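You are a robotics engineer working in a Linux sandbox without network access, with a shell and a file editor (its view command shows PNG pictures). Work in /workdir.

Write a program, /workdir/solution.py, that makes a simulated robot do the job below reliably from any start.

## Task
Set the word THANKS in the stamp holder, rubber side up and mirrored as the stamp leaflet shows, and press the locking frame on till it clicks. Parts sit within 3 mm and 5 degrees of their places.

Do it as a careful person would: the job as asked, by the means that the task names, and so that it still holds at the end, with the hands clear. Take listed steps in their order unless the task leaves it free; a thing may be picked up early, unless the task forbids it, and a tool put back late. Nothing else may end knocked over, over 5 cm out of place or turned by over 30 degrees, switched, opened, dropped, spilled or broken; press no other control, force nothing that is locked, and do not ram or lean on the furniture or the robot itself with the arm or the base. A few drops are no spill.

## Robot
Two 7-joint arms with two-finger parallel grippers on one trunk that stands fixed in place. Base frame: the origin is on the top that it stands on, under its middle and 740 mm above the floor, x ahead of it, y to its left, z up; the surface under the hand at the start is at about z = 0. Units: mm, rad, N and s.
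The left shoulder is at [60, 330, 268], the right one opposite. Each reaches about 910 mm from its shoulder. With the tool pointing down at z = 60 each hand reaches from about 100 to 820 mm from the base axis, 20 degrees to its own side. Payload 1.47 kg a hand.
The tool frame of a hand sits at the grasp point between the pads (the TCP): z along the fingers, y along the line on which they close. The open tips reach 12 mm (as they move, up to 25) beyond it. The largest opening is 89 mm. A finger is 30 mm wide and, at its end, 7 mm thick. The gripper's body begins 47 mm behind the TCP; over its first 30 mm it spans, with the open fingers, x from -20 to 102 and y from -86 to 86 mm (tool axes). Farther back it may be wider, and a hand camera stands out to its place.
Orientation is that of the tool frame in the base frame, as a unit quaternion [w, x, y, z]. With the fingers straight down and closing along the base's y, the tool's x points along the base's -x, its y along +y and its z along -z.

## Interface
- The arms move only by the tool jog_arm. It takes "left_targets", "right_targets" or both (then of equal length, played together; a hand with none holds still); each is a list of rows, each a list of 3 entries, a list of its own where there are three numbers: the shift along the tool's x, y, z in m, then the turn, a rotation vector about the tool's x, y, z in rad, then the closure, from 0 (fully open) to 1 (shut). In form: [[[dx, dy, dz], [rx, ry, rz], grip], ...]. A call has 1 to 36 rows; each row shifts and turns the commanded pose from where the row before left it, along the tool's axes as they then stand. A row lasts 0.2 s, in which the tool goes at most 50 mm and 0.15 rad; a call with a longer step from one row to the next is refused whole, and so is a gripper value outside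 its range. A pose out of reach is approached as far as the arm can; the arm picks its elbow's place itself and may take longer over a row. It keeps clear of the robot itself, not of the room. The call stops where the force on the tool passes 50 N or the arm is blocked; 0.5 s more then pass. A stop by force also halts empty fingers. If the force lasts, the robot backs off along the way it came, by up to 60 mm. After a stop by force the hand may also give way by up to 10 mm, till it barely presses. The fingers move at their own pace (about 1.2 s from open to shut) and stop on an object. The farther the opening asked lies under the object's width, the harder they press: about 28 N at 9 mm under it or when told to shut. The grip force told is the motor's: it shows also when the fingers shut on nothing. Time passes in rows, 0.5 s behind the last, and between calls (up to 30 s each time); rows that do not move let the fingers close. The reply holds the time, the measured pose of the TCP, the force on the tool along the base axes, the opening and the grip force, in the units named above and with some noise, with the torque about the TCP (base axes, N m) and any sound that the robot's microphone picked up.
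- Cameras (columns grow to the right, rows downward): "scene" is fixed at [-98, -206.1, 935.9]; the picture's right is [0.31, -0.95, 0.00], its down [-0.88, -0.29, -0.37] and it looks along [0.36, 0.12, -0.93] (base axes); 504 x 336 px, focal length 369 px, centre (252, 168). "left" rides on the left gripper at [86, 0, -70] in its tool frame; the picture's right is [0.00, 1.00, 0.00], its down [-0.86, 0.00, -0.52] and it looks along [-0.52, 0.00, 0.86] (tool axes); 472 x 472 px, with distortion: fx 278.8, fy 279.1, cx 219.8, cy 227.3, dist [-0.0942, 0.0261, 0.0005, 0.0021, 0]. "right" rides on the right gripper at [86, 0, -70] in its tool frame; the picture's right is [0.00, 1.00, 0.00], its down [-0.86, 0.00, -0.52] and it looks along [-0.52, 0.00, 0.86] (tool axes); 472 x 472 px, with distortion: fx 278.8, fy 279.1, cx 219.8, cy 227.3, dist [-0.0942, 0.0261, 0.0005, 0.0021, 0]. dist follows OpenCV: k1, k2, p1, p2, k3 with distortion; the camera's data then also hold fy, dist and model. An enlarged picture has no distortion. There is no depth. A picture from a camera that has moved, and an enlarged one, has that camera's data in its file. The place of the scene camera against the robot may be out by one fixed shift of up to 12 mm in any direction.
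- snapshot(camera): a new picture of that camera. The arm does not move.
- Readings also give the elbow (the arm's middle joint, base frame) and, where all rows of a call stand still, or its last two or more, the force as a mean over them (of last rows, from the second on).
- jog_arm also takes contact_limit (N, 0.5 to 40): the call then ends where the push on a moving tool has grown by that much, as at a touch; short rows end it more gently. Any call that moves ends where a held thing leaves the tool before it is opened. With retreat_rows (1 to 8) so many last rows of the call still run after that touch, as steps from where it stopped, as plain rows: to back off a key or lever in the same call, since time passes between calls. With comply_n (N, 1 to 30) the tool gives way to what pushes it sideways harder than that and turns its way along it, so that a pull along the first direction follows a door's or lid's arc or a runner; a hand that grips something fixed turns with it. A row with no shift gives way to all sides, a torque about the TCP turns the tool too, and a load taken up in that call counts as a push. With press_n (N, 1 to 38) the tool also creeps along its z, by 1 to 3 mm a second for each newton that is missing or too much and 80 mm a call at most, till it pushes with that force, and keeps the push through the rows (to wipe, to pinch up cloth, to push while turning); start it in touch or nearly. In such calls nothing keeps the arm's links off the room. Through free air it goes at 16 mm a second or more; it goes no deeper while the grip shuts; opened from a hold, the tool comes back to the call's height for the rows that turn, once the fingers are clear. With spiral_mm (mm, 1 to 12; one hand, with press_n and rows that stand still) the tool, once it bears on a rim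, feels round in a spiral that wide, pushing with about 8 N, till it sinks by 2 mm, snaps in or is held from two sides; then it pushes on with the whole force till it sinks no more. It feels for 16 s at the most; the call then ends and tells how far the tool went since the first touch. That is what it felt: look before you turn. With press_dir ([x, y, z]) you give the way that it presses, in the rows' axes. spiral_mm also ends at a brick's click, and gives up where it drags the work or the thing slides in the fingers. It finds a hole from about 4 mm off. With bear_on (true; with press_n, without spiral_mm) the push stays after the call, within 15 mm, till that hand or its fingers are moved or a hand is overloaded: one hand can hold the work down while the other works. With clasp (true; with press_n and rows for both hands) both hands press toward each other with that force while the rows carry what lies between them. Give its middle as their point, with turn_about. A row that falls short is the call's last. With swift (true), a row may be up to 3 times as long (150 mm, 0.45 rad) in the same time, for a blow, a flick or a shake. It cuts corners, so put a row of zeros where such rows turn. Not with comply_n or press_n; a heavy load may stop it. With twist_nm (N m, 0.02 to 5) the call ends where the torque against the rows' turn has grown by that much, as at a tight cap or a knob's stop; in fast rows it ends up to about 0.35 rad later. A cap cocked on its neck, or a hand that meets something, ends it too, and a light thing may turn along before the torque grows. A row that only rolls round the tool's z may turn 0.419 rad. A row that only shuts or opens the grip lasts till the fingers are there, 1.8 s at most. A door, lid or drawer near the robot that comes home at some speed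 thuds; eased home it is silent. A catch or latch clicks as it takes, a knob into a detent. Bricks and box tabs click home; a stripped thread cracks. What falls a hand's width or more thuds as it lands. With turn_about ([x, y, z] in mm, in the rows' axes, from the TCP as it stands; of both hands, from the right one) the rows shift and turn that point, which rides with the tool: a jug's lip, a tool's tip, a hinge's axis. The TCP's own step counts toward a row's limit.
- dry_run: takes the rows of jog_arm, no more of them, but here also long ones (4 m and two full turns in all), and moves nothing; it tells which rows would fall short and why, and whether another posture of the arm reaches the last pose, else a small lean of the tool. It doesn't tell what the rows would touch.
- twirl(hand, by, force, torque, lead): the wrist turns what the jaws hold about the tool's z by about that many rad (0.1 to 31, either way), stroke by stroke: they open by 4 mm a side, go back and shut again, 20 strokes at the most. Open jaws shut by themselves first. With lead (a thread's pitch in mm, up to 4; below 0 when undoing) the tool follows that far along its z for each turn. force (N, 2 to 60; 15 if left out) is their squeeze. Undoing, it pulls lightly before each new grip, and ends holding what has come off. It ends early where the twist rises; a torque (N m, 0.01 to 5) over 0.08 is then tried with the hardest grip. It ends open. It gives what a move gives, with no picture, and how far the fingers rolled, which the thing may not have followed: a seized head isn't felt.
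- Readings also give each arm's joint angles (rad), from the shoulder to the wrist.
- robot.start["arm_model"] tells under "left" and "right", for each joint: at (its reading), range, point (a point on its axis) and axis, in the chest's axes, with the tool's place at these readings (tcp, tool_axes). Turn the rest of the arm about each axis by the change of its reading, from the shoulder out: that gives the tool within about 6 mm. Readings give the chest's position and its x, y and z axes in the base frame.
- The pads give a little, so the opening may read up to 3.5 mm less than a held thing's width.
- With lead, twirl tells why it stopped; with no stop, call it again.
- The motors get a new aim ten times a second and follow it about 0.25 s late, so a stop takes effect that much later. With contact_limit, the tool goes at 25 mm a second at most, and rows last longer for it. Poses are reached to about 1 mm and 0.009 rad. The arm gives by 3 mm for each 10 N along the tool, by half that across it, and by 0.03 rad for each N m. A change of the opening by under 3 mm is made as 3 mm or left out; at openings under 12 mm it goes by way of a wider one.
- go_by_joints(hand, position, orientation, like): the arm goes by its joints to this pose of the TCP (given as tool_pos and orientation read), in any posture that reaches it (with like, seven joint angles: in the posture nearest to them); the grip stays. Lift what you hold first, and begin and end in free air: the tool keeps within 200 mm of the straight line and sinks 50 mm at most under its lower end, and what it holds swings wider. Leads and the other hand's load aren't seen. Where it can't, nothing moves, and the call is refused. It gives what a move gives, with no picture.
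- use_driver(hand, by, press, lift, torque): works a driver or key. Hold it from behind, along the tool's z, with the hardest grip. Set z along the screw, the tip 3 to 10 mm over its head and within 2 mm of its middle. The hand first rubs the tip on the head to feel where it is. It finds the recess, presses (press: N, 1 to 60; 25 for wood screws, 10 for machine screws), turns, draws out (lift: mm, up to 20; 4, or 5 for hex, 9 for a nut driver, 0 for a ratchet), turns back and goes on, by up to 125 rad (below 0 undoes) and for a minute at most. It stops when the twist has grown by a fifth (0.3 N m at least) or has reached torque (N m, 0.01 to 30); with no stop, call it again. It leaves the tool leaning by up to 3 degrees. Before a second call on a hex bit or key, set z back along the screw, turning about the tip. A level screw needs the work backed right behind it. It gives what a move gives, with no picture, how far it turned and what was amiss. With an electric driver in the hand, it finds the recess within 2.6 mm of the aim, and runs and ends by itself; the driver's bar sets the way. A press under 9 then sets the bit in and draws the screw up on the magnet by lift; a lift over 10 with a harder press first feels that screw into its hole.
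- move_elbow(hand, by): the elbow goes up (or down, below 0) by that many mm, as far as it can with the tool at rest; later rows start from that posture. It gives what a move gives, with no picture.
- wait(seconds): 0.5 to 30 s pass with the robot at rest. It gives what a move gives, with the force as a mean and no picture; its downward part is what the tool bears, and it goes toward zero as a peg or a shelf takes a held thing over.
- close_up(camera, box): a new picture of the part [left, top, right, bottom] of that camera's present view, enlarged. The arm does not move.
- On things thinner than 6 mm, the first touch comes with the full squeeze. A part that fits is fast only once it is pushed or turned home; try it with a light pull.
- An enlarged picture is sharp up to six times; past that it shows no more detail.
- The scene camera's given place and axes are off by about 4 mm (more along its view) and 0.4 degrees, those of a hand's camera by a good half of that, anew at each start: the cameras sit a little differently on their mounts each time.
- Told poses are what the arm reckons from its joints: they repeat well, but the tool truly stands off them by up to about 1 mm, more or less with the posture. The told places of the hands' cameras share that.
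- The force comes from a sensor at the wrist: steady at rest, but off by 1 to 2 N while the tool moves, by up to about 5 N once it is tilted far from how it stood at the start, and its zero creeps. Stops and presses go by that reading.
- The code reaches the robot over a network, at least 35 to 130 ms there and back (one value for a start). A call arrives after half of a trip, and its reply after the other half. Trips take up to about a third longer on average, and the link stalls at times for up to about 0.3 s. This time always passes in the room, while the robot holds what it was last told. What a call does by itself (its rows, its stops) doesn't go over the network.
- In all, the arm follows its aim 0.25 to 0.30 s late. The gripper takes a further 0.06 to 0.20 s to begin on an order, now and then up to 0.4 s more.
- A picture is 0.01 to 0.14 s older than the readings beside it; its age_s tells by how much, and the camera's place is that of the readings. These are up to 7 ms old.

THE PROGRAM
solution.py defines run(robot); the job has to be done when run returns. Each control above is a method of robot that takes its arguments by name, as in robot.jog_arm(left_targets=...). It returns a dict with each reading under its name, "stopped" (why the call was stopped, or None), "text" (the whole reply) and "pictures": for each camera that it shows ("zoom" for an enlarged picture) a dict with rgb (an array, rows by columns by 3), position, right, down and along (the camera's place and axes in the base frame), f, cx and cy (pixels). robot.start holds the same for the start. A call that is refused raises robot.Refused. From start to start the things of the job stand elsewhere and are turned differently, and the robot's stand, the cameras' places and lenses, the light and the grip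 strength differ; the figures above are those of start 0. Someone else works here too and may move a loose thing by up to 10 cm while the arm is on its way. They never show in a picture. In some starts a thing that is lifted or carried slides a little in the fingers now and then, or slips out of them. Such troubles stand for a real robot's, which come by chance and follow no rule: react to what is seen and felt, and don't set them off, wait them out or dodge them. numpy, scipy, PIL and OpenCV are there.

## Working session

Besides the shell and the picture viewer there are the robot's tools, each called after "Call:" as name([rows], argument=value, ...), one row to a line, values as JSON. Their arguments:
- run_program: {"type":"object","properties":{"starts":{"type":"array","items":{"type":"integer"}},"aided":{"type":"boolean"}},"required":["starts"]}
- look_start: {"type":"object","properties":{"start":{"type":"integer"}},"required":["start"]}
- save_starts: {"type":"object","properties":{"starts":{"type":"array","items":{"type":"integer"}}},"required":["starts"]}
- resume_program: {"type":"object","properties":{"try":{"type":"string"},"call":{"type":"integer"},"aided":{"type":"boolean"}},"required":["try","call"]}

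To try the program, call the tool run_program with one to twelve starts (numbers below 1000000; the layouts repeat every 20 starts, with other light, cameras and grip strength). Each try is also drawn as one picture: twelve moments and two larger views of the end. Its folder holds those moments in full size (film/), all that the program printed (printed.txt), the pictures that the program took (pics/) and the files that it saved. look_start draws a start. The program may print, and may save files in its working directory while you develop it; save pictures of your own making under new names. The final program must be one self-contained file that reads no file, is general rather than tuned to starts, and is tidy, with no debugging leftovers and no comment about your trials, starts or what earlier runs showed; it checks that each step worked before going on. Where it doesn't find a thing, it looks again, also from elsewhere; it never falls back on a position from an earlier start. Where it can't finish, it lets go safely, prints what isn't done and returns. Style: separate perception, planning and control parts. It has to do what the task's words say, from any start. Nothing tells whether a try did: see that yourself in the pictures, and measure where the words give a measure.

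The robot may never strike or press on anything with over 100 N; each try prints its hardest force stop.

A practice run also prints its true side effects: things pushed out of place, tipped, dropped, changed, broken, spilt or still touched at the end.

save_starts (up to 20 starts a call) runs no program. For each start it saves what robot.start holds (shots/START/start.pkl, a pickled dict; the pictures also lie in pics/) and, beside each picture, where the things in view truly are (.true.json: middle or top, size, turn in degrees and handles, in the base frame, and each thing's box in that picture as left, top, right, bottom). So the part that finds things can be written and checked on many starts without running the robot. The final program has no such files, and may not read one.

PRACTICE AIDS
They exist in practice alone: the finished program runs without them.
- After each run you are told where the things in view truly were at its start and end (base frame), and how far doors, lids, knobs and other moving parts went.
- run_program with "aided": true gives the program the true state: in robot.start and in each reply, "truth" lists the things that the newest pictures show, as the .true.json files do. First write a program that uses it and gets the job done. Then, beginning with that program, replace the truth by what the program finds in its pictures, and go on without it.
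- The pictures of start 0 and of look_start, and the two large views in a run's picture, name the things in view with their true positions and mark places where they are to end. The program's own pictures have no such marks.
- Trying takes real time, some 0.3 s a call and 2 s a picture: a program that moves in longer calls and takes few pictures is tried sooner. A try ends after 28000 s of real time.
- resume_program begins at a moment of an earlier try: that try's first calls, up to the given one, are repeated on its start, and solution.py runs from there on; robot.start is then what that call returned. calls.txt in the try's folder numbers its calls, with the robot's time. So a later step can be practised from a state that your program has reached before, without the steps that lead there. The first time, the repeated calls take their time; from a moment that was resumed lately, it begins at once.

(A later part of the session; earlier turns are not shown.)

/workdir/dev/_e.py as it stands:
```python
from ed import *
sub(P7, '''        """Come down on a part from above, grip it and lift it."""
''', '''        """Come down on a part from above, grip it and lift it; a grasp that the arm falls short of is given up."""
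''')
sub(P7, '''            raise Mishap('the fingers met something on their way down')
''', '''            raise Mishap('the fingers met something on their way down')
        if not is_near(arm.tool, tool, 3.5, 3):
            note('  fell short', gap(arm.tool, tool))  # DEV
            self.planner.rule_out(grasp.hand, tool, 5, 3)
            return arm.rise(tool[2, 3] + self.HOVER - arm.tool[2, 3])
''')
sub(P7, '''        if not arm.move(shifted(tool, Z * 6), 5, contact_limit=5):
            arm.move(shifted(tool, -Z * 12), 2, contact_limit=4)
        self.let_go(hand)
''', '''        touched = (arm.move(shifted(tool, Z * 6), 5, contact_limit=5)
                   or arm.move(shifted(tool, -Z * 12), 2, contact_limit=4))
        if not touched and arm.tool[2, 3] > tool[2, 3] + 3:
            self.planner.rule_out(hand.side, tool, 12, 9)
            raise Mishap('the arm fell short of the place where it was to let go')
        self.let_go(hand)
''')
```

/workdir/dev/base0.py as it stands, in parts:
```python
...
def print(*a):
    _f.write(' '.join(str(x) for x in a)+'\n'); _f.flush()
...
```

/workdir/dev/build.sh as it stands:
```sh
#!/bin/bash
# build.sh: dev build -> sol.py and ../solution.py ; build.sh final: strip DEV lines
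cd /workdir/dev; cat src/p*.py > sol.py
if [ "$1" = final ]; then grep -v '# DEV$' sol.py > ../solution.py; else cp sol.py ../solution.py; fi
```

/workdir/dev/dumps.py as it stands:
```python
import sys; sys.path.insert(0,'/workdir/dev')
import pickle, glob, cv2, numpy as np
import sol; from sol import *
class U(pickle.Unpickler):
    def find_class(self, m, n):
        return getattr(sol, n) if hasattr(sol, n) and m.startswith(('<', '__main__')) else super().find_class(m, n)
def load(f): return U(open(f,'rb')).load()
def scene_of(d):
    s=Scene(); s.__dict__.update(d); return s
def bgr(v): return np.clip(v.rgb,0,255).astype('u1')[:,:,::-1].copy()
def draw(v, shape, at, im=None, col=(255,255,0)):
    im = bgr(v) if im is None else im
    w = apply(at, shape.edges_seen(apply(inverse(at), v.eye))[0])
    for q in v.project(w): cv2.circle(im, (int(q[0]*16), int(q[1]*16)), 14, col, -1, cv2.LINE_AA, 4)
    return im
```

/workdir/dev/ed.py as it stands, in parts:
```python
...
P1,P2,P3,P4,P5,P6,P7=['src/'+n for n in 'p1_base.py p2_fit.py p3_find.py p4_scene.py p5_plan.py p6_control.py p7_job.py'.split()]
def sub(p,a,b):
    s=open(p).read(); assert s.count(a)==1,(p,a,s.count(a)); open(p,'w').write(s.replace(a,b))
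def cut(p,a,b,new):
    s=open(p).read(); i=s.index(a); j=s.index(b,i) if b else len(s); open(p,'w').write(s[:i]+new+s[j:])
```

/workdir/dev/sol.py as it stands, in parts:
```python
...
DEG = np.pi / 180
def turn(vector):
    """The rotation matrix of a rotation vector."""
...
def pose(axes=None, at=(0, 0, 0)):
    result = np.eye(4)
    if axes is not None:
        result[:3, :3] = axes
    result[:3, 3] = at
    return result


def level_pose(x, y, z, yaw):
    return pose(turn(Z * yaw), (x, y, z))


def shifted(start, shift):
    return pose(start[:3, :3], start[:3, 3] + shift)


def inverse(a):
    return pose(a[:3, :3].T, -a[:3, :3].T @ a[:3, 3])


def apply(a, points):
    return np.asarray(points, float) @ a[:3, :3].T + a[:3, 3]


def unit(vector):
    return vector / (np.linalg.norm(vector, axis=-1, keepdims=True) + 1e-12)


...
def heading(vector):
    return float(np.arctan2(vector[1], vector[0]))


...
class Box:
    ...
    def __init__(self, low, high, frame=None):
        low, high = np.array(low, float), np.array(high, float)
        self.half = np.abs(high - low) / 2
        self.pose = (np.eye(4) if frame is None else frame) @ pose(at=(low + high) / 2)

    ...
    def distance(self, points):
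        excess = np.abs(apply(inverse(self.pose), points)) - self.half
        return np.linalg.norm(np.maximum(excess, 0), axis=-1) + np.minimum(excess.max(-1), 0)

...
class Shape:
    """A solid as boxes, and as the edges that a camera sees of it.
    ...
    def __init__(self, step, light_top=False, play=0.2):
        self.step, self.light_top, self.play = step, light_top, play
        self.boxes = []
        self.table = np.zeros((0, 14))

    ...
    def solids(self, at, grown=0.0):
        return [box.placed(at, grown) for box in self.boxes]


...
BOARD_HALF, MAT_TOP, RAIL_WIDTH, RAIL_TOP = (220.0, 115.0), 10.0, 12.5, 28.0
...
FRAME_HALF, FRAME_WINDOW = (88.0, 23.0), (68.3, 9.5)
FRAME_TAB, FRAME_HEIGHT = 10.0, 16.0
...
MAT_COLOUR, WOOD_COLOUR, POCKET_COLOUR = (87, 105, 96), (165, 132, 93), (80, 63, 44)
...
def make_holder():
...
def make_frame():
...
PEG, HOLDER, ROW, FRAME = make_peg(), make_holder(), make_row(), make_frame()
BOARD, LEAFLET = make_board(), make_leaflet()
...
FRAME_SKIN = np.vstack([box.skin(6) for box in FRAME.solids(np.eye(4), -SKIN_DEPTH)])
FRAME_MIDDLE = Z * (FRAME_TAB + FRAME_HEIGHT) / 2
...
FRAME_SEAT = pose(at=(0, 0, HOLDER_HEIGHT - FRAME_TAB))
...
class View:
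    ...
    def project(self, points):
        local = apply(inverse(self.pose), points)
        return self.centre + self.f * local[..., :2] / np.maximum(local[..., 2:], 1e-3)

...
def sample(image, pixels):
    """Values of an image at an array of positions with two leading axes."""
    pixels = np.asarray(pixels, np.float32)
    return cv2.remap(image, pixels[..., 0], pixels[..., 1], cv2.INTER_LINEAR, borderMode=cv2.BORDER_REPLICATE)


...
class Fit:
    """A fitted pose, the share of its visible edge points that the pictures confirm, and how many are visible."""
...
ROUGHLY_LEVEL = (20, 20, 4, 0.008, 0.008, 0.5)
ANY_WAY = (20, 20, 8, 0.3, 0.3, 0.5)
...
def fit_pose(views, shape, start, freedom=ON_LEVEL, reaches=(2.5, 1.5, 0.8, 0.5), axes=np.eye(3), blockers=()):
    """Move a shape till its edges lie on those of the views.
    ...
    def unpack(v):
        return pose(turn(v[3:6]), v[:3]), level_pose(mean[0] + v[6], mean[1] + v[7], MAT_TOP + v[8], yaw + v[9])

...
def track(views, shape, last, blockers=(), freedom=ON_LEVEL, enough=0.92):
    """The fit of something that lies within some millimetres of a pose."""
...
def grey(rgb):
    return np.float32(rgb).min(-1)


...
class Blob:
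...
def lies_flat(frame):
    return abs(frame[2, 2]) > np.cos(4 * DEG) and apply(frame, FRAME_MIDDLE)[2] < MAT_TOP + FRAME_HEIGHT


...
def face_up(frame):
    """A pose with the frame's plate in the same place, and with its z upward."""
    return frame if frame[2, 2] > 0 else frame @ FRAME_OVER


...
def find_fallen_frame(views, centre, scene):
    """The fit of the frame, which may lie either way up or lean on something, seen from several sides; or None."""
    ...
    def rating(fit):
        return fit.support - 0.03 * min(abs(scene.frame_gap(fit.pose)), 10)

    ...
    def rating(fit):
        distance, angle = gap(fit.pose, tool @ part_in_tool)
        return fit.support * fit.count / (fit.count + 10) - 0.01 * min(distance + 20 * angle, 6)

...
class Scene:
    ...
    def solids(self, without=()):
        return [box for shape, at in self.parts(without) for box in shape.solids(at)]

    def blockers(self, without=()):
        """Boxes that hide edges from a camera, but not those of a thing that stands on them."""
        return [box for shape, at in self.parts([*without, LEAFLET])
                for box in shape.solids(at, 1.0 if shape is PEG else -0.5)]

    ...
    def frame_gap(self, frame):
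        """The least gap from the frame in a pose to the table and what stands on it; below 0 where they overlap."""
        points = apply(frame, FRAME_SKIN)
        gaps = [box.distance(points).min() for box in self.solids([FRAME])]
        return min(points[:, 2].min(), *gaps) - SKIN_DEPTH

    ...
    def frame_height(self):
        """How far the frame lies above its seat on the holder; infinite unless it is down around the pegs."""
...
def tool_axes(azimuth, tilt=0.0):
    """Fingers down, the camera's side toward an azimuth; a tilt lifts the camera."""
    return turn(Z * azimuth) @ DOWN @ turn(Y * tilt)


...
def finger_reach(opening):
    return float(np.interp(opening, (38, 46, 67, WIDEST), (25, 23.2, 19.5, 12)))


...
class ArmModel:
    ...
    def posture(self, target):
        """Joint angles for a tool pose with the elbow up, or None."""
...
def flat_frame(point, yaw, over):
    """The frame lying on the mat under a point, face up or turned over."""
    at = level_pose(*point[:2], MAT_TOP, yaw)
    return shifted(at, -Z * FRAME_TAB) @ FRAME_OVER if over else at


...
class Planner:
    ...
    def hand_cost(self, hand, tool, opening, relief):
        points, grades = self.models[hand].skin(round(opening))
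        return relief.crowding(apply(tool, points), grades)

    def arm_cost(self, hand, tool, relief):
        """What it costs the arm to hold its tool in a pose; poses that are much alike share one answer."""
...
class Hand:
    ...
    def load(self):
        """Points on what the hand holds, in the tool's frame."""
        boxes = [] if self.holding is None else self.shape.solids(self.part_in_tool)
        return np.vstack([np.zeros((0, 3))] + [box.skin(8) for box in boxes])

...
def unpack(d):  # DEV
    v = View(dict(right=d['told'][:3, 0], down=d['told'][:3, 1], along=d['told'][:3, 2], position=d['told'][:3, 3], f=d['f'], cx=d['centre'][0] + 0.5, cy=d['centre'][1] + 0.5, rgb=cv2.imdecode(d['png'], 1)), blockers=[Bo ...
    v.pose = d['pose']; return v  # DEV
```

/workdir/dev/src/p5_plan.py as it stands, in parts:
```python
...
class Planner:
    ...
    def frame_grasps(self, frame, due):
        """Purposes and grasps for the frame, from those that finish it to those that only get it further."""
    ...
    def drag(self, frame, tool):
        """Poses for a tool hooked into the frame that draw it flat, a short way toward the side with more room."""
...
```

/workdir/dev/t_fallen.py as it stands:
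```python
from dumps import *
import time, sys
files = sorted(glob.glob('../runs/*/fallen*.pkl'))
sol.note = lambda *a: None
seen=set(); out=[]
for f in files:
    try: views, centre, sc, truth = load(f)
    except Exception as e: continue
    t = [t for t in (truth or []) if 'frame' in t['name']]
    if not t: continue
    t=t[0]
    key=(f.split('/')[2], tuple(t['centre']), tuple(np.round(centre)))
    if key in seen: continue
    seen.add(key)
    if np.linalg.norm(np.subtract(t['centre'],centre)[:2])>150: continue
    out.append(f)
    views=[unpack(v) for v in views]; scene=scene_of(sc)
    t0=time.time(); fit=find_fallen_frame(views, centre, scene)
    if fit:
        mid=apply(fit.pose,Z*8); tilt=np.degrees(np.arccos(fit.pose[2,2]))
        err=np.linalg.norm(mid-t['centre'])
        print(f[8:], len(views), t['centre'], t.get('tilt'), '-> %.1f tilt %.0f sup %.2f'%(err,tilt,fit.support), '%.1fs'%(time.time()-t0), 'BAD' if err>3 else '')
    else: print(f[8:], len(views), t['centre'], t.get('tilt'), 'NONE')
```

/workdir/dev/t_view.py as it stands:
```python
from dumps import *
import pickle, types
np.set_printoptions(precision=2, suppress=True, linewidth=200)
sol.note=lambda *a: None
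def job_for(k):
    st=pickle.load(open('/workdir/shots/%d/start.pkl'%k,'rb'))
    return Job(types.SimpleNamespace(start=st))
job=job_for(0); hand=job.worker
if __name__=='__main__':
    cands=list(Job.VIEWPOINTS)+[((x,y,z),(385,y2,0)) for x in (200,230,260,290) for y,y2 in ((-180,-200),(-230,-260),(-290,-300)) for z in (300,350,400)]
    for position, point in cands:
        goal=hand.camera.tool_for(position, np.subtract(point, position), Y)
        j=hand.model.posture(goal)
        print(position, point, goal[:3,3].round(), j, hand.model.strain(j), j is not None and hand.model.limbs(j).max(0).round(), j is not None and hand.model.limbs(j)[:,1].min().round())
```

```bash
cd /workdir/dev; ./build.sh; cat > t_tmp2.py <<'E'
from t_view import *
for f,k in (('../runs/063_start125/fallen016.pkl',5),('../runs/063_start125/fallen017.pkl',5),('../runs/063_start125/fallen018.pkl',5),('../runs/062_start120/fallen020.pkl',0),('../runs/062_start120/fallen021.pkl',0),('../runs/062_start120/fallen022.pkl',0)):
    views, centre, sc, truth = load(f)
    t=[t for t in truth if 'frame' in t['name']][0]
    job=job_for(0); job.scene.__dict__.update(sc); scene=job.scene
    fit=find_fallen_frame([unpack(v) for v in views], centre, scene)
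    print(f, t['centre'], t['tilt'], fit and apply(fit.pose,FRAME_MIDDLE), scene.holder[:3,3], scene.board[:3,3], scene.board[:3,1])
    if not fit: continue
    frame=fit.pose; scene.frame=frame; P=job.planner
    relief=P.relief([FRAME])
    top, width = inverse(frame) @ face_up(frame), 2 * FRAME_HALF[1]
    height = FRAME_TAB + finger_reach(width)
    for hand in ('left','right'):
      for spin in (0,np.pi):
        for short in (0.3,2.2):
            tool=frame@top @ pose(tool_axes(spin), (0, 0, height + short))
            print('  ',hand, spin, short, tool[:3,3], [P.hand_cost(hand,tool,o,relief) for o in (46,55,60)], P.arm_cost(hand,tool,relief), P.models[hand].posture(tool))
E
python t_tmp2.py
```

```text
../runs/063_start125/fallen016.pkl [251.0, -54.0, 18.0] 180 [250.71 -53.46  11.65] [310.96 -50.57  11.31] [327.02 -48.91  -0.  ] [1. 0. 0.]
   left 0 0.3 [251.01 -53.44  32.14] [inf, inf, inf] 2.572290539965516 [ 1.11  0.23  0.    2.4   0.03  0.51 -0.48]
   left 0 2.2 [251.03 -53.44  34.04] [inf, inf, inf] 2.572290539965516 [ 1.1   0.23  0.    2.4   0.03  0.52 -0.48]
   left 3.141592653589793 0.3 [251.01 -53.44  32.14] [inf, inf, inf] 6.186021499801707 [1.11 0.23 0.   2.4  0.03 0.51 2.66]
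   left 3.141592653589793 2.2 [251.03 -53.44  34.04] [inf, inf, inf] 6.186021499801707 [1.11 0.23 0.   2.4  0.03 0.52 2.66]
   right 0 0.3 [251.01 -53.44  32.14] [inf, inf, inf] 5.161866020367222 [ 0.96 -0.   -0.    2.72  0.03  0.43  2.5 ]
   right 0 2.2 [251.03 -53.44  34.04] [inf, inf, inf] 5.161866020367222 [ 0.96 -0.01 -0.    2.72  0.03  0.44  2.5 ]
   right 3.141592653589793 0.3 [251.01 -53.44  32.14] [inf, inf, inf] 5.1616432525165035 [ 0.96 -0.   -0.    2.72  0.03  0.43 -0.64]
   right 3.141592653589793 2.2 [251.03 -53.44  34.04] [inf, inf, inf] 5.1616432525165035 [ 0.96 -0.01 -0.    2.72  0.03  0.44 -0.64]
../runs/063_start125/fallen017.pkl [224.0, -54.0, 18.0] 180 [223.46 -53.87  11.68] [311.07 -50.39  11.07] [327.02 -48.91  -0.  ] [1. 0. 0.]
   left 0 0.3 [223.61 -53.88  32.18] [inf, inf, inf] 3.0998611647206955 [ 1.17  0.21  0.    2.44  0.01  0.5  -0.4 ]
   left 0 2.2 [223.63 -53.88  34.08] [inf, 18.0, 10.0] 3.0998611647206955 [ 1.17  0.2   0.    2.44  0.01  0.5  -0.4 ]
   left 3.141592653589793 0.3 [223.61 -53.88  32.18] [inf, inf, inf] 8.556289649226098 [1.17 0.21 0.   2.44 0.01 0.5  2.74]
   left 3.141592653589793 2.2 [223.63 -53.88  34.08] [inf, 18.0, 10.0] 8.556289649226098 [1.17 0.2  0.   2.44 0.01 0.5  2.74]
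   right 0 0.3 [223.61 -53.88  32.18] [inf, inf, inf] 6.634702752465485 [ 1.03 -0.05 -0.    2.78  0.02  0.41  2.58]
   right 0 2.2 [223.63 -53.88  34.08] [inf, 18.0, 10.0] 6.634702752465485 [ 1.03 -0.05 -0.    2.78  0.02  0.42  2.58]
   right 3.141592653589793 0.3 [223.61 -53.88  32.18] [inf, inf, inf] 6.634741407898233 [ 1.03 -0.05 -0.    2.78  0.02  0.41 -0.57]
   right 3.141592653589793 2.2 [223.63 -53.88  34.08] [inf, 18.0, 10.0] 6.634741407898233 [ 1.03 -0.05 -0.    2.78  0.02  0.42 -0.57]
../runs/063_start125/fallen018.pkl [202.0, -55.0, 15.0] 162 [202.8  -54.14   8.72] [311.18 -50.63  11.19] [327.02 -48.91  -0.  ] [1. 0. 0.]
   left 0 0.3 [196.47 -54.22  28.22] [inf, inf, inf] 3.7625823637387414 [ 1.3   0.19  0.    2.5  -0.71  0.47  0.36]
   left 0 2.2 [195.88 -54.23  30.03] [inf, inf, inf] 3.7625823637387414 [ 1.3   0.18  0.    2.5  -0.71  0.48  0.36]
   left 3.141592653589793 0.3 [196.47 -54.22  28.22] [inf, inf, inf] 9.815610215247734 [ 1.3   0.19  0.    2.5  -0.71  0.47 -2.78]
   left 3.141592653589793 2.2 [195.88 -54.23  30.03] [inf, inf, inf] 9.815610215247734 [ 1.3   0.18  0.    2.5  -0.71  0.48 -2.79]
   right 0 0.3 [196.47 -54.22  28.22] [inf, inf, inf] 8.795105611063768 [ 1.16 -0.08  0.    2.85 -0.9   0.37 -2.7 ]
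   right 0 2.2 [195.88 -54.23  30.03] [inf, inf, inf] 8.795105611063768 [ 1.16 -0.09  0.    2.86 -0.89  0.37 -2.71]
   right 3.141592653589793 0.3 [196.47 -54.22  28.22] [inf, inf, inf] 8.799983692882744 [ 1.16 -0.08  0.    2.85 -0.9   0.37  0.45]
   right 3.141592653589793 2.2 [195.88 -54.23  30.03] [inf, inf, inf] 8.799983692882744 [ 1.16 -0.09  0.    2.86 -0.89  0.37  0.43]
../runs/062_start120/fallen020.pkl [151.0, -6.0, 18.0] 180 [150.8   -6.46  12.61] [208.22  -1.68  10.84] [226.02  -1.07  -0.  ] [ 1. -0. -0.]
   left 0 0.3 [150.94  -6.4   33.11] [inf, inf, inf] 5.236430497984955 [ 1.31  0.03 -0.    2.69  0.02  0.43 -0.26]
   left 0 2.2 [150.96  -6.4   35.01] [inf, inf, inf] 5.236430497984955 [ 1.3   0.02 -0.    2.69  0.02  0.43 -0.26]
   left 3.141592653589793 0.3 [150.94  -6.4   33.11] [inf, inf, inf] inf [ 1.31  0.03 -0.    2.69  0.02  0.43  2.89]
   left 3.141592653589793 2.2 [150.96  -6.4   35.01] [inf, inf, inf] inf [ 1.31  0.02 -0.    2.69  0.02  0.43  2.89]
   right 0 0.3 [150.94  -6.4   33.11] [inf, inf, inf] 11.215696251481663 [ 1.3  -0.01 -0.    2.73  0.01  0.43  2.83]
   right 0 2.2 [150.96  -6.4   35.01] [inf, inf, inf] 11.215696251481663 [ 1.3  -0.01 -0.    2.73  0.01  0.43  2.83]
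   right 3.141592653589793 0.3 [150.94  -6.4   33.11] [inf, inf, inf] 5.247627352938727 [ 1.3  -0.01 -0.    2.73  0.01  0.43 -0.31]
   right 3.141592653589793 2.2 [150.96  -6.4   35.01] [inf, inf, inf] 5.247627352938727 [ 1.3  -0.01 -0.    2.73  0.01  0.43 -0.31]
../runs/062_start120/fallen021.pkl [124.0, -7.0, 18.0] 180 [122.79  -7.31  12.4 ] [208.17  -1.87  10.92] [226.02  -1.07  -0.  ] [ 1. -0. -0.]
   left 0 0.3 [122.92  -7.26  32.9 ] [inf, inf, 18.0] 5.3766501704037175 [ 1.38  0.01 -0.    2.71  0.02  0.42 -0.18]
   left 0 2.2 [122.93  -7.26  34.8 ] [inf, 18.0, 10.0] 5.3766501704037175 [ 1.38  0.   -0.    2.71  0.02  0.43 -0.17]
   left 3.141592653589793 0.3 [122.92  -7.26  32.9 ] [inf, inf, 18.0] inf [ 1.38  0.01 -0.    2.71  0.02  0.42  2.97]
   left 3.141592653589793 2.2 [122.93  -7.26  34.8 ] [inf, 18.0, 10.0] inf [ 1.38  0.   -0.    2.71  0.02  0.43  2.97]
   right 0 0.3 [122.92  -7.26  32.9 ] [inf, inf, 18.0] inf [ 1.38 -0.03 -0.    2.75  0.01  0.42  2.91]
   right 0 2.2 [122.93  -7.26  34.8 ] [inf, 18.0, 10.0] inf [ 1.38 -0.03 -0.    2.75  0.01  0.43  2.91]
   right 3.141592653589793 0.3 [122.92  -7.26  32.9 ] [inf, inf, 18.0] 5.827848296161143 [ 1.38 -0.03 -0.    2.75  0.01  0.42 -0.23]
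   right 3.141592653589793 2.2 [122.93  -7.26  34.8 ] [inf, 18.0, 10.0] 5.827848296161143 [ 1.38 -0.03 -0.    2.75  0.01  0.43 -0.23]
../runs/062_start120/fallen022.pkl [104.0, -7.0, 15.0] 160 [105.34  -8.02  11.63] [207.91  -1.72  10.86] [226.02  -1.07  -0.  ] [ 1. -0. -0.]
   left 0 0.3 [98.35 -7.98 30.9 ] [inf, inf, inf] inf [ 1.58  0.04  0.    2.67 -0.72  0.54  0.65]
   left 0 2.2 [97.71 -7.98 32.69] [inf, inf, inf] inf [ 1.58  0.04  0.    2.67 -0.71  0.55  0.64]
   left 3.141592653589793 0.3 [98.35 -7.98 30.9 ] [inf, inf, inf] inf [ 1.58  0.04  0.    2.67 -0.72  0.54 -2.49]
   left 3.141592653589793 2.2 [97.71 -7.98 32.69] [inf, inf, inf] inf [ 1.58  0.04  0.    2.67 -0.71  0.55 -2.5 ]
   right 0 0.3 [98.35 -7.98 30.9 ] [inf, inf, inf] inf [ 1.58  0.    0.    2.72 -0.73  0.54 -2.48]
   right 0 2.2 [97.71 -7.98 32.69] [inf, inf, inf] inf [ 1.58 -0.    0.    2.72 -0.72  0.55 -2.48]
   right 3.141592653589793 0.3 [98.35 -7.98 30.9 ] [inf, inf, inf] inf [ 1.58  0.    0.    2.72 -0.73  0.54  0.66]
   right 3.141592653589793 2.2 [97.71 -7.98 32.69] [inf, inf, inf] inf [ 1.58 -0.    0.    2.72 -0.72  0.55  0.66]
```

```bash
cd /workdir/dev; cat > t_tmp2.py <<'E'
from t_view import *
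views, centre, sc, truth = load('../runs/063_start125/fallen019.pkl')
print([t for t in truth if 'frame' in t['name']], centre)
vs=[unpack(v) for v in views]
ims=[cv2.resize(bgr(v),(600,600)) for v in vs]
while len(ims)<4: ims.append(ims[0]*0)
cv2.imwrite('a.png', np.vstack([np.hstack(ims[:2]),np.hstack(ims[2:4])]))
t=[t for t in truth if 'frame' in t['name']][0]
scene=scene_of(sc)
g=shifted(flat_frame(np.array(t['centre']), t['yaw']*DEG, True), -Z*10)
for fr in (ROUGHLY_LEVEL, ANY_WAY):
  fit=fit_pose(vs, FRAME, g, fr, blockers=scene.blockers([FRAME,BOARD])); print(fit.support, fit.count, apply(fit.pose,FRAME_MIDDLE))
E
python t_tmp2.py
```

```text
[{'name': 'locking frame', 'centre': [188.0, -54.0, 8.0], 'size': [176.0, 46.0, 16.0], 'yaw': -90.0, 'tilt': 180, 'foot_top_z': [0.0, 16.0]}] [347.02 -48.89  10.  ]
0.6406057476997375 1831 [186.59 -53.87   0.13]
0.68317049741745 1824 [188.48 -53.65   3.23]
```

View /workdir/dev/a.png

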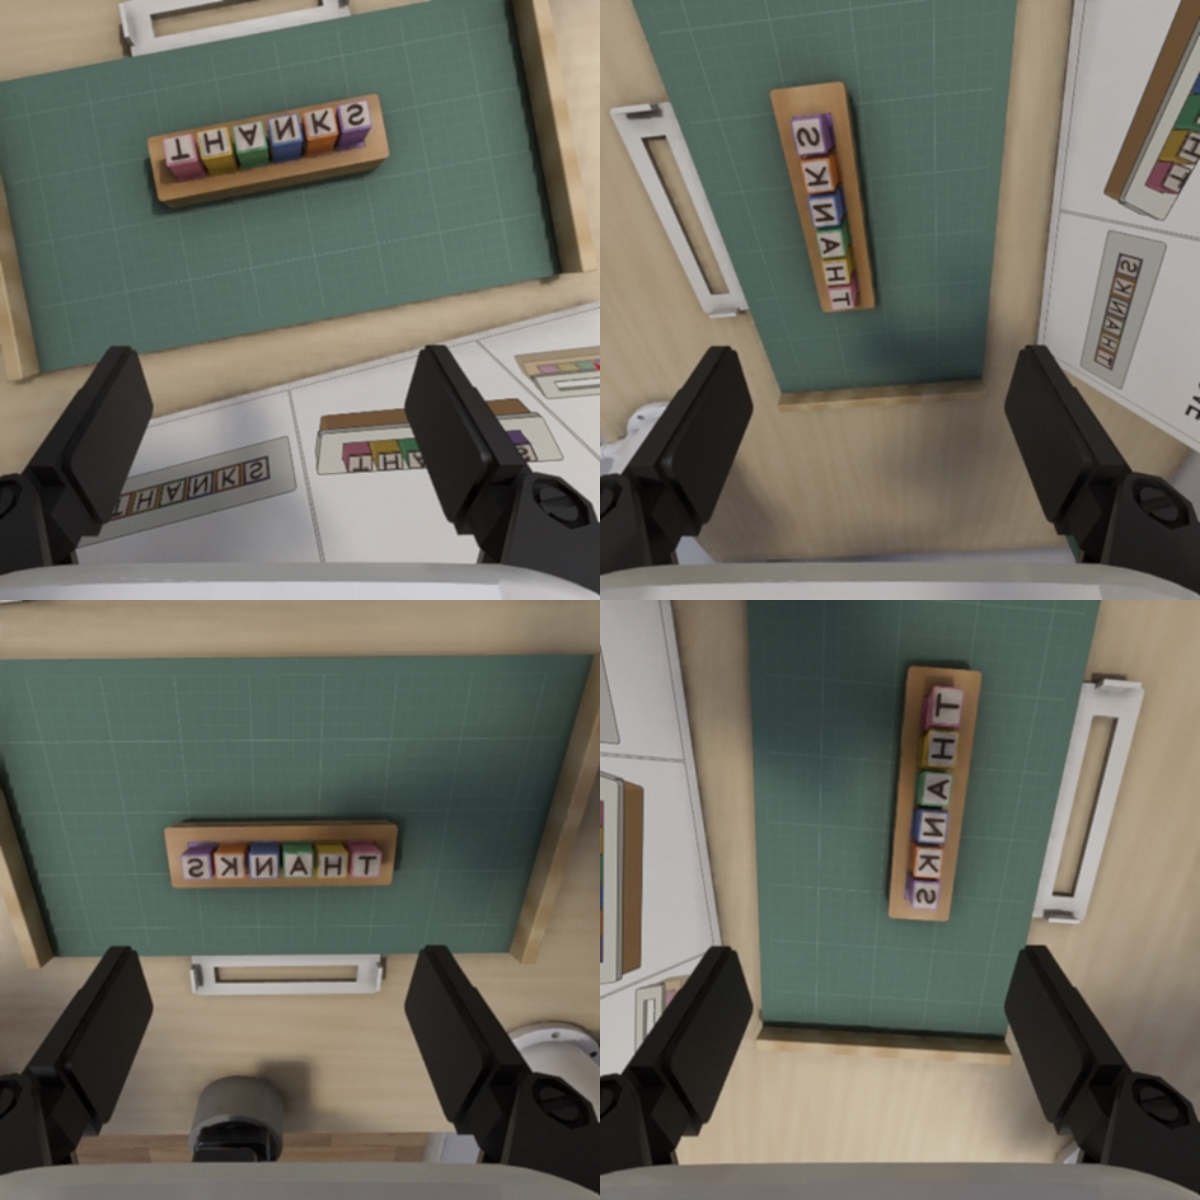

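```bash
cd /workdir/dev; cp -r src src_bak_ctx11a; (time python t_fallen.py > o1.txt) 2>&1 | grep real; grep -c . o1.txt; grep -E "BAD|NONE" o1.txt; cat ed.sh; cat ed.py
```

```text
real	9m28.909s
66
030_start24/fallen001.pkl 4 [352.0, -12.0, 24.0] 34 -> 9.2 tilt 146 sup 0.82 9.1s BAD
058_start111/fallen001.pkl 4 [176.0, 52.0, 24.0] 38 -> 9.3 tilt 142 sup 0.95 9.0s BAD
059_start111/fallen001.pkl 4 [175.0, 59.0, 24.0] 40 -> 9.5 tilt 140 sup 0.98 8.3s BAD
060_start111/fallen000.pkl 4 [205.0, 51.0, 47.0] 46 -> 8.9 tilt 134 sup 0.98 7.3s BAD
060_start111/fallen001.pkl 4 [179.0, 51.0, 25.0] 42 -> 8.7 tilt 139 sup 0.98 9.1s BAD
060_start111/fallen002.pkl 4 [170.0, 54.0, 22.0] 23 -> 9.6 tilt 157 sup 0.85 8.1s BAD
061_start124/fallen033.pkl 4 [270.0, 2.0, 23.0] 25 -> 10.2 tilt 155 sup 0.86 8.8s BAD
062_start120/fallen010.pkl 4 [248.0, -2.0, 23.0] 26 -> 8.8 tilt 155 sup 0.80 7.6s BAD
063_start125/fallen007.pkl 4 [282.0, -50.0, 25.0] 45 -> 9.9 tilt 135 sup 0.95 9.4s BAD
063_start125/fallen008.pkl 4 [277.0, -51.0, 23.0] 30 -> 9.9 tilt 150 sup 0.94 9.6s BAD
#!/bin/bash
# ed.sh < script : run an edit script with ed.py helpers, then build
cd /workdir/dev; { echo 'from ed import *'; cat; } > _e.py && python3 _e.py && ./build.sh
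import os
os.chdir('/workdir/dev')
P1,P2,P3,P4,P5,P6,P7=['src/'+n for n in 'p1_base.py p2_fit.py p3_find.py p4_scene.py p5_plan.py p6_control.py p7_job.py'.split()]
def sub(p,a,b):
    s=open(p).read(); assert s.count(a)==1,(p,a,s.count(a)); open(p,'w').write(s.replace(a,b))
def cut(p,a,b,new):
    s=open(p).read(); i=s.index(a); j=s.index(b,i) if b else len(s); open(p,'w').write(s[:i]+new+s[j:])
```

```bash
cd /workdir/dev; cat > t_tmp2.py <<'E'
from t_view import *
import time
def white(rgb):
    rgb=np.float32(rgb); return np.maximum(3*rgb.min(-1)-2*rgb.max(-1), 60)
views, centre, sc, truth = load('../runs/063_start125/fallen019.pkl')
vs=[unpack(v) for v in views]
ims=[cv2.resize(np.clip(white(v.smooth),0,255).astype('u1'),(500,500)) for v in vs]
views, centre, sc2, truth = load('../runs/062_start120/fallen022.pkl')
ims+=[cv2.resize(np.clip(white(unpack(v).smooth),0,255).astype('u1'),(500,500)) for v in views[:2]]
cv2.imwrite('a.png', np.vstack([np.hstack(ims[:3]),np.hstack(ims[3:6])]))
sol.grey=white
sol.note=print
t=time.time(); fit=find_fallen_frame(vs, centre, scene_of(sc)); print(time.time()-t)
E
python t_tmp2.py; ls ../runs/*/frameon*.pkl | wc -l
```

```text
fallen [(0.62, 1912), (0.36, 1909), (0.33, 1925), (0.36, 1889), (0.36, 1889), (0.37, 1886)] [186.13 -53.68  -0.51] [ 0.01  0.   -1.  ] 0.52 -3.8988907787932874
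10.376908302307129
168
```

View /workdir/dev/a.png

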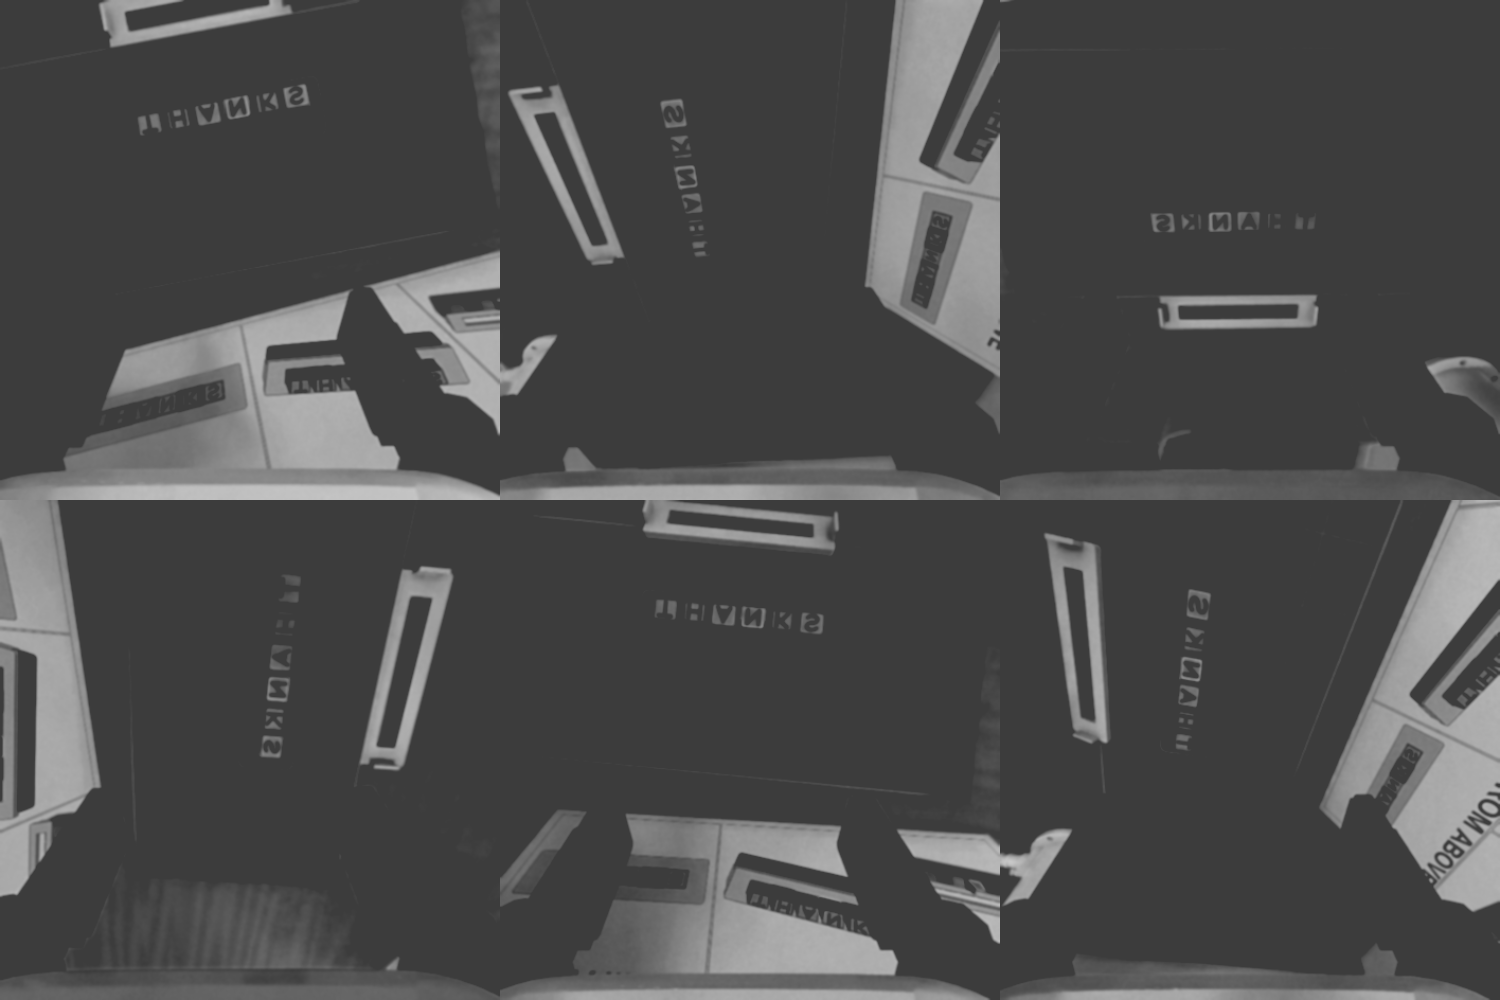

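```bash
cd /workdir/dev; ./ed.sh <<'E'
sub(P1,"""With light_top, the first
    face is lighter than what lies beyond the edge. A real edge may lie off by the shape's play.""","""In the colour channel light_in,
    the first face is lighter than what lies beyond the edge. A real edge may lie off by the shape's play.""")
sub(P1,"""    def __init__(self, step, light_top=False, play=0.2):
        self.step, self.light_top, self.play = step, light_top, play""","""    def __init__(self, step, light_in=None, play=0.2):
        self.step, self.light_in, self.play = step, light_in, play""")
sub(P1,"""def make_holder():
    shape = Shape(2.0, light_top=True)""","""def make_holder():
    shape = Shape(2.0, light_in=RED)""")
sub(P1,"""def make_frame():
    shape = Shape(2.0, light_top=True)""","""def make_frame():
    shape = Shape(2.0, light_in=BLUE)""")
sub(P1,"""MAT_COLOUR, WOOD_COLOUR""","""RED, GREEN, BLUE = range(3)
MAT_COLOUR, WOOD_COLOUR""")
sub(P2,"""    if shape.light_top:
        slope *= np.where(change[..., 0] > 0, 0.2, 1)""","""    if shape.light_in is not None:
        slope *= np.where(change[..., shape.light_in] > 0, 0.2, 1)""")
sub(P3,"view.smooth[..., 1], (168","view.smooth[..., GREEN], (168")
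E
cat > t_tmp2.py <<'E'
from t_view import *
views, centre, sc, truth = load('../runs/063_start125/fallen019.pkl')
vs=[unpack(v) for v in views]
t=[t for t in truth if 'frame' in t['name']][0]
scene=scene_of(sc)
g=shifted(flat_frame(np.array(t['centre']), t['yaw']*DEG, True), -Z*10)
for ch in (0,2):
  FRAME.light_in=ch
  for bl in (scene.blockers([FRAME,BOARD]), scene.blockers([FRAME])):
   for fr in (ROUGHLY_LEVEL, ANY_WAY):
    fit=fit_pose(vs, FRAME, g, fr, blockers=bl); print(ch, len(bl), fit.support, fit.count, apply(fit.pose,FRAME_MIDDLE))
cv2.imwrite('a.png', np.hstack([cv2.resize(draw(v,FRAME,g),(800,800)) for v in vs[1:3]]))
files=sorted(glob.glob('../runs/*/frameon*.pkl'))[-60:]
res=[]
for f in files:
    views, sc = load(f); vs=[unpack(v) for v in views]; scene=scene_of(sc); r=[]
    for ch in (0,2):
        FRAME.light_in=ch
        fit=track(vs, FRAME, scene.holder@FRAME_SEAT, scene.blockers([FRAME,BOARD]), ANY_WAY, 0.75)
        scene.frame=fit.pose; r+=[fit.support, scene.frame_height()]
    res.append(r)
res=np.array(res); print(res.mean(0), res.min(0), np.abs(res[:,1]-res[:,3]).max())
E
python t_tmp2.py
```

```text
0 25 0.6406057476997375 1831 [186.59 -53.87   0.13]
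0 25 0.68317049741745 1824 [188.48 -53.65   3.23]
0 28 0.8502421975135803 1151 [187.99 -53.72   1.81]
0 28 0.8506430387496948 1150 [187.96 -53.75   1.77]
2 25 0.6428871750831604 1831 [186.72 -53.82   0.31]
2 25 0.6852505207061768 1824 [188.46 -53.65   3.19]
2 28 0.8514925837516785 1151 [187.98 -53.72   1.8 ]
2 28 0.8513959646224976 1150 [187.96 -53.76   1.77]
[0.97 0.63 0.97 0.63] [ 0.76 -1.01  0.76 -1.01] 0.05479971535546824
```

View /workdir/dev/a.png

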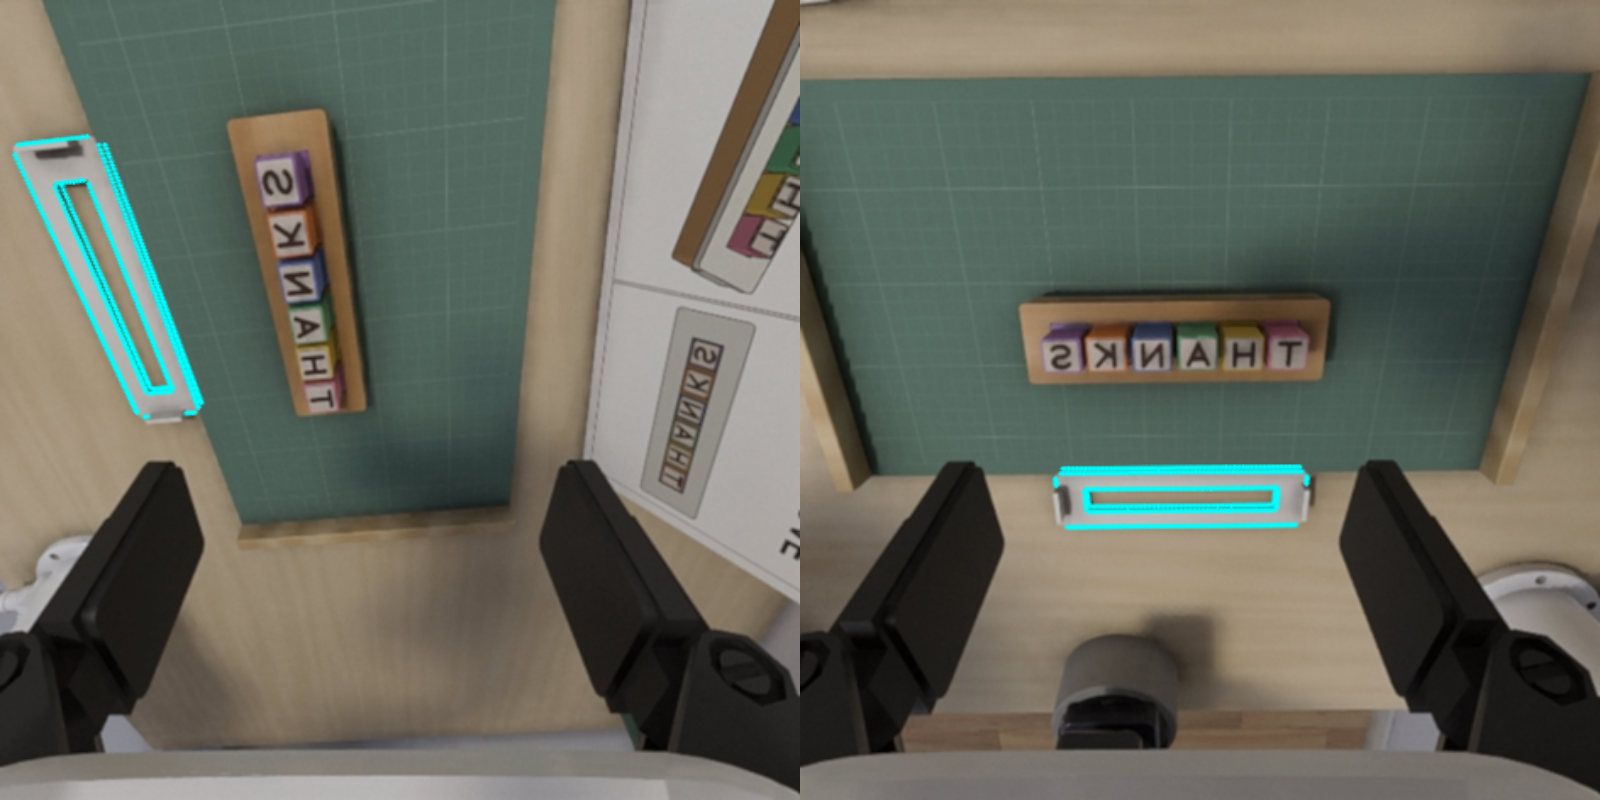

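```bash
cd /workdir/dev; cp src_bak_ctx11a/* src/; ./ed.sh <<'E'
sub(P3,'''def find_fallen_frame(views, centre, scene):''','''def whiteness(rgb):
    """High for the frame's plastic, and alike for the mat, the wood and the table."""
    return np.maximum(3 * grey(rgb) - 2 * np.float32(rgb).max(-1), 60)


def find_fallen_frame(views, centre, scene):''')
sub(P3,'''        return sample(grey(view.smooth), view.project((guesses @ points.T).transpose(0, 2, 1)[..., :3])).mean(1)''',
'''        return whiteness(sample(view.smooth, view.project((guesses @ points.T).transpose(0, 2, 1)[..., :3]))).mean(1)''')
sub(P3,"200, yaws, grey, before_leaflet)","200, yaws, whiteness, before_leaflet)")
sub(P3,"""    blockers = scene.blockers([FRAME, BOARD])
    fits""","""    blockers = scene.blockers([FRAME])
    fits""")
sub(P3,"""    return best if rating(best) > 0.55 and best.count > 300 else None""",
"""    if rating(best) < 0.55 or best.count < 300:
        return None
    sunk = max(0.0, -scene.frame_gap(best.pose)) if lies_flat(best.pose) else 0.0
    return Fit(shifted(best.pose, Z * sunk), best.support, best.count)""")
sub(P7,"scene, blockers = self.scene, self.scene.blockers([FRAME, BOARD])","scene, blockers = self.scene, self.scene.blockers([FRAME])")
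sub(P5,'''def flat_frame(point, yaw, over):
    """The frame lying on the mat under a point, face up or turned over."""
    at = level_pose(*point[:2], MAT_TOP, yaw)''','''def flat_frame(point, yaw, over, level=MAT_TOP):
    """The frame lying on a level under a point, face up or turned over."""
    at = level_pose(*point[:2], level, yaw)''')
cut(P5,'''        middle, yaw = apply(frame, FRAME_MIDDLE), heading(frame[:3, 0])
        flat = flat''','''        aside = unit((end''','''        middle, yaw = apply(frame, FRAME_MIDDLE), heading(frame[:3, 0])
        mat, *rails = BOARD.solids(self.scene.board)
        others, ends = self.scene.solids([FRAME, BOARD]) + rails, []
        for length in (-30, 30, -22, 22, -14, 14):
            spot = middle + turn(Z * yaw) @ (0, length, 0)
            inside = (BOARD_HALF - np.abs(apply(inverse(self.scene.board), spot)[:2])).min()
            if not 0 < inside < 12:  # there it would tip over the mat's edge
                end = flat_frame(spot, yaw, frame[2, 2] < 0, MAT_TOP * (inside > 0))
                ends.append((min(box.distance(apply(end, FRAME_SKIN)).min() for box in others + [mat] * int(inside < 0)), end))
        end = max(ends, key=lambda option: option[0])[1]
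''')
E
sed -n '/def drag/,/return line(tool, slid/p' src/p5_plan.py
cat > t_tmp2.py <<'E'
from t_view import *
for f in ['../runs/063_start125/fallen%03d.pkl'%k for k in (7,8,16,17,18,19,20,21)]+['../runs/062_start120/fallen%03d.pkl'%k for k in (19,20,21,22)]:
    views, centre, sc, truth = load(f)
    t=[t for t in truth if 'frame' in t['name']][0]
    job=job_for(0); job.scene.__dict__.update(sc); scene=job.scene
    fit=find_fallen_frame([unpack(v) for v in views], centre, scene)
    print(f, t['centre'], t['tilt'], fit and (apply(fit.pose,FRAME_MIDDLE), fit.support), scene.holder[:3,3])
    if not fit: continue
    frame=fit.pose; scene.frame=frame; P=job.planner
    for purpose, grasps in P.frame_grasps(frame, True):
        g=next(grasps,None)
        if g is not None:
            print('   ', purpose, g.hand, g.tool[:3,3], g.opening, P.drag(frame, frame@g.tool)[-1][:3,3] if purpose=='drag' else '')
E
python t_tmp2.py
```

```text
    def drag(self, frame, tool):
        """Poses for a tool hooked into the frame that draw it flat, a short way toward the side with more room."""
        middle, yaw = apply(frame, FRAME_MIDDLE), heading(frame[:3, 0])
        mat, *rails = BOARD.solids(self.scene.board)
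        others, ends = self.scene.solids([FRAME, BOARD]) + rails, []
        for length in (-30, 30, -22, 22, -14, 14):
            spot = middle + turn(Z * yaw) @ (0, length, 0)
            inside = (BOARD_HALF - np.abs(apply(inverse(self.scene.board), spot)[:2])).min()
            if not 0 < inside < 12:  # there it would tip over the mat's edge
                end = flat_frame(spot, yaw, frame[2, 2] < 0, MAT_TOP * (inside > 0))
                ends.append((min(box.distance(apply(end, FRAME_SKIN)).min() for box in others + [mat] * int(inside < 0)), end))
        end = max(ends, key=lambda option: option[0])[1]
        aside = unit((end[:3, 3] - middle) * (1, 1, 0))
        downhill = frame[:3, 1] * np.sign(frame[:3, 1] @ aside)
        tips = apply(face_up(end), ((inverse(frame) @ tool)[0, 3], 0, FRAME_HEIGHT - (6.5 if end[2, 2] > 0 else 4)))
        slid = shifted(tool, 12 * unit(aside + downhill))
        upright = pose(tool_axes(lean_and_azimuth(tool[:3, :3])[1]), tips + Z * finger_reach(0))
        return line(tool, slid, 4) + line(slid, upright, 4)
../runs/063_start125/fallen007.pkl [282.0, -50.0, 25.0] 45 (array([278.29, -49.91,  28.2 ]), 0.9525060653686523) [308.28 -49.61  12.41]
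    drag right [-12.    -3.93 -12.17] 0 [248.25 -38.    37.  ]
../runs/063_start125/fallen008.pkl [277.0, -51.0, 23.0] 30 (array([274.69, -51.15,  27.33]), 0.9364069700241089) [310.91 -50.61  11.12]
    drag right [-0.   0.  -8.5] 0 [244.69 -51.25  37.  ]
../runs/063_start125/fallen016.pkl [251.0, -54.0, 18.0] 180 (array([250.76, -53.46,  13.38]), 0.9977843165397644) [310.96 -50.57  11.31]
    drag right [  0.   0. -11.] 0 [228.76 -53.66  37.  ]
    nudge right [ 0.02 38.33 -9.78] 0 
../runs/063_start125/fallen017.pkl [224.0, -54.0, 18.0] 180 (array([223.49, -53.87,  13.18]), 0.9954785108566284) [311.07 -50.39  11.07]
    flip left [-0.   0.  -9.4] 60.0 
    flip right [-0.   0.  -9.4] 60.0 
    drag right [  0.   0. -11.] 0 [237.49 -53.66  37.  ]
../runs/063_start125/fallen018.pkl [202.0, -55.0, 15.0] 162 (array([202.75, -54.18,   8.63]), 0.8610423803329468) [311.18 -50.63  11.19]
    drag right [  0.   0. -11.] 0 [224.75 -54.39  37.  ]
    nudge right [ -0.09 -44.36  -4.26] 0 
../runs/063_start125/fallen019.pkl [188.0, -54.0, 8.0] 180 (array([187.96, -53.72,   3.2 ]), 0.8494132161140442) [311.08 -50.62  11.37]
    drag right [  0.   0. -11.] 0 [157.96 -53.78  27.  ]
../runs/063_start125/fallen020.pkl [188.0, -54.0, 8.0] 180 (array([189.98, -50.27,   5.44]), 0.7447022199630737) [311.08 -50.62  11.37]
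    drag right [ 0.   0.  -8.5] 0 [159.98 -50.28  27.  ]
../runs/063_start125/fallen021.pkl [188.0, -54.0, 8.0] 180 (array([188.38, -59.06,   3.11]), 0.6553977727890015) [311.08 -50.62  11.37]
    drag right [ -0.   0. -11.] 0 [158.38 -59.14  27.  ]
../runs/062_start120/fallen019.pkl [163.0, -9.0, 28.0] 150 (array([165.54,  -9.31,  24.08]), 0.804952085018158) [208.38  -1.75   9.82]
    drag right [ 0.   -8.1  -6.74] 0 [135.54  -9.24  37.  ]
../runs/062_start120/fallen020.pkl [151.0, -6.0, 18.0] 180 (array([150.82,  -6.48,  13.36]), 0.7634132504463196) [208.22  -1.68  10.84]
    drag right [  0.   0. -11.] 0 [128.83  -7.04  37.  ]
    nudge right [ 0.06 38.16 -9.9 ] 0 
../runs/062_start120/fallen021.pkl [124.0, -7.0, 18.0] 180 (array([122.81,  -7.32,  13.33]), 0.889365017414093) [208.17  -1.87  10.92]
    flip left [-0.   0.  -9.4] 60.0 
    flip right [-0.   0.  -9.4] 60.0 
    drag right [  0.   0. -11.] 0 [136.81  -6.94  37.  ]
../runs/062_start120/fallen022.pkl [104.0, -7.0, 15.0] 160 (array([105.34,  -8.02,  11.63]), 0.9222610592842102) [207.91  -1.72  10.86]
```

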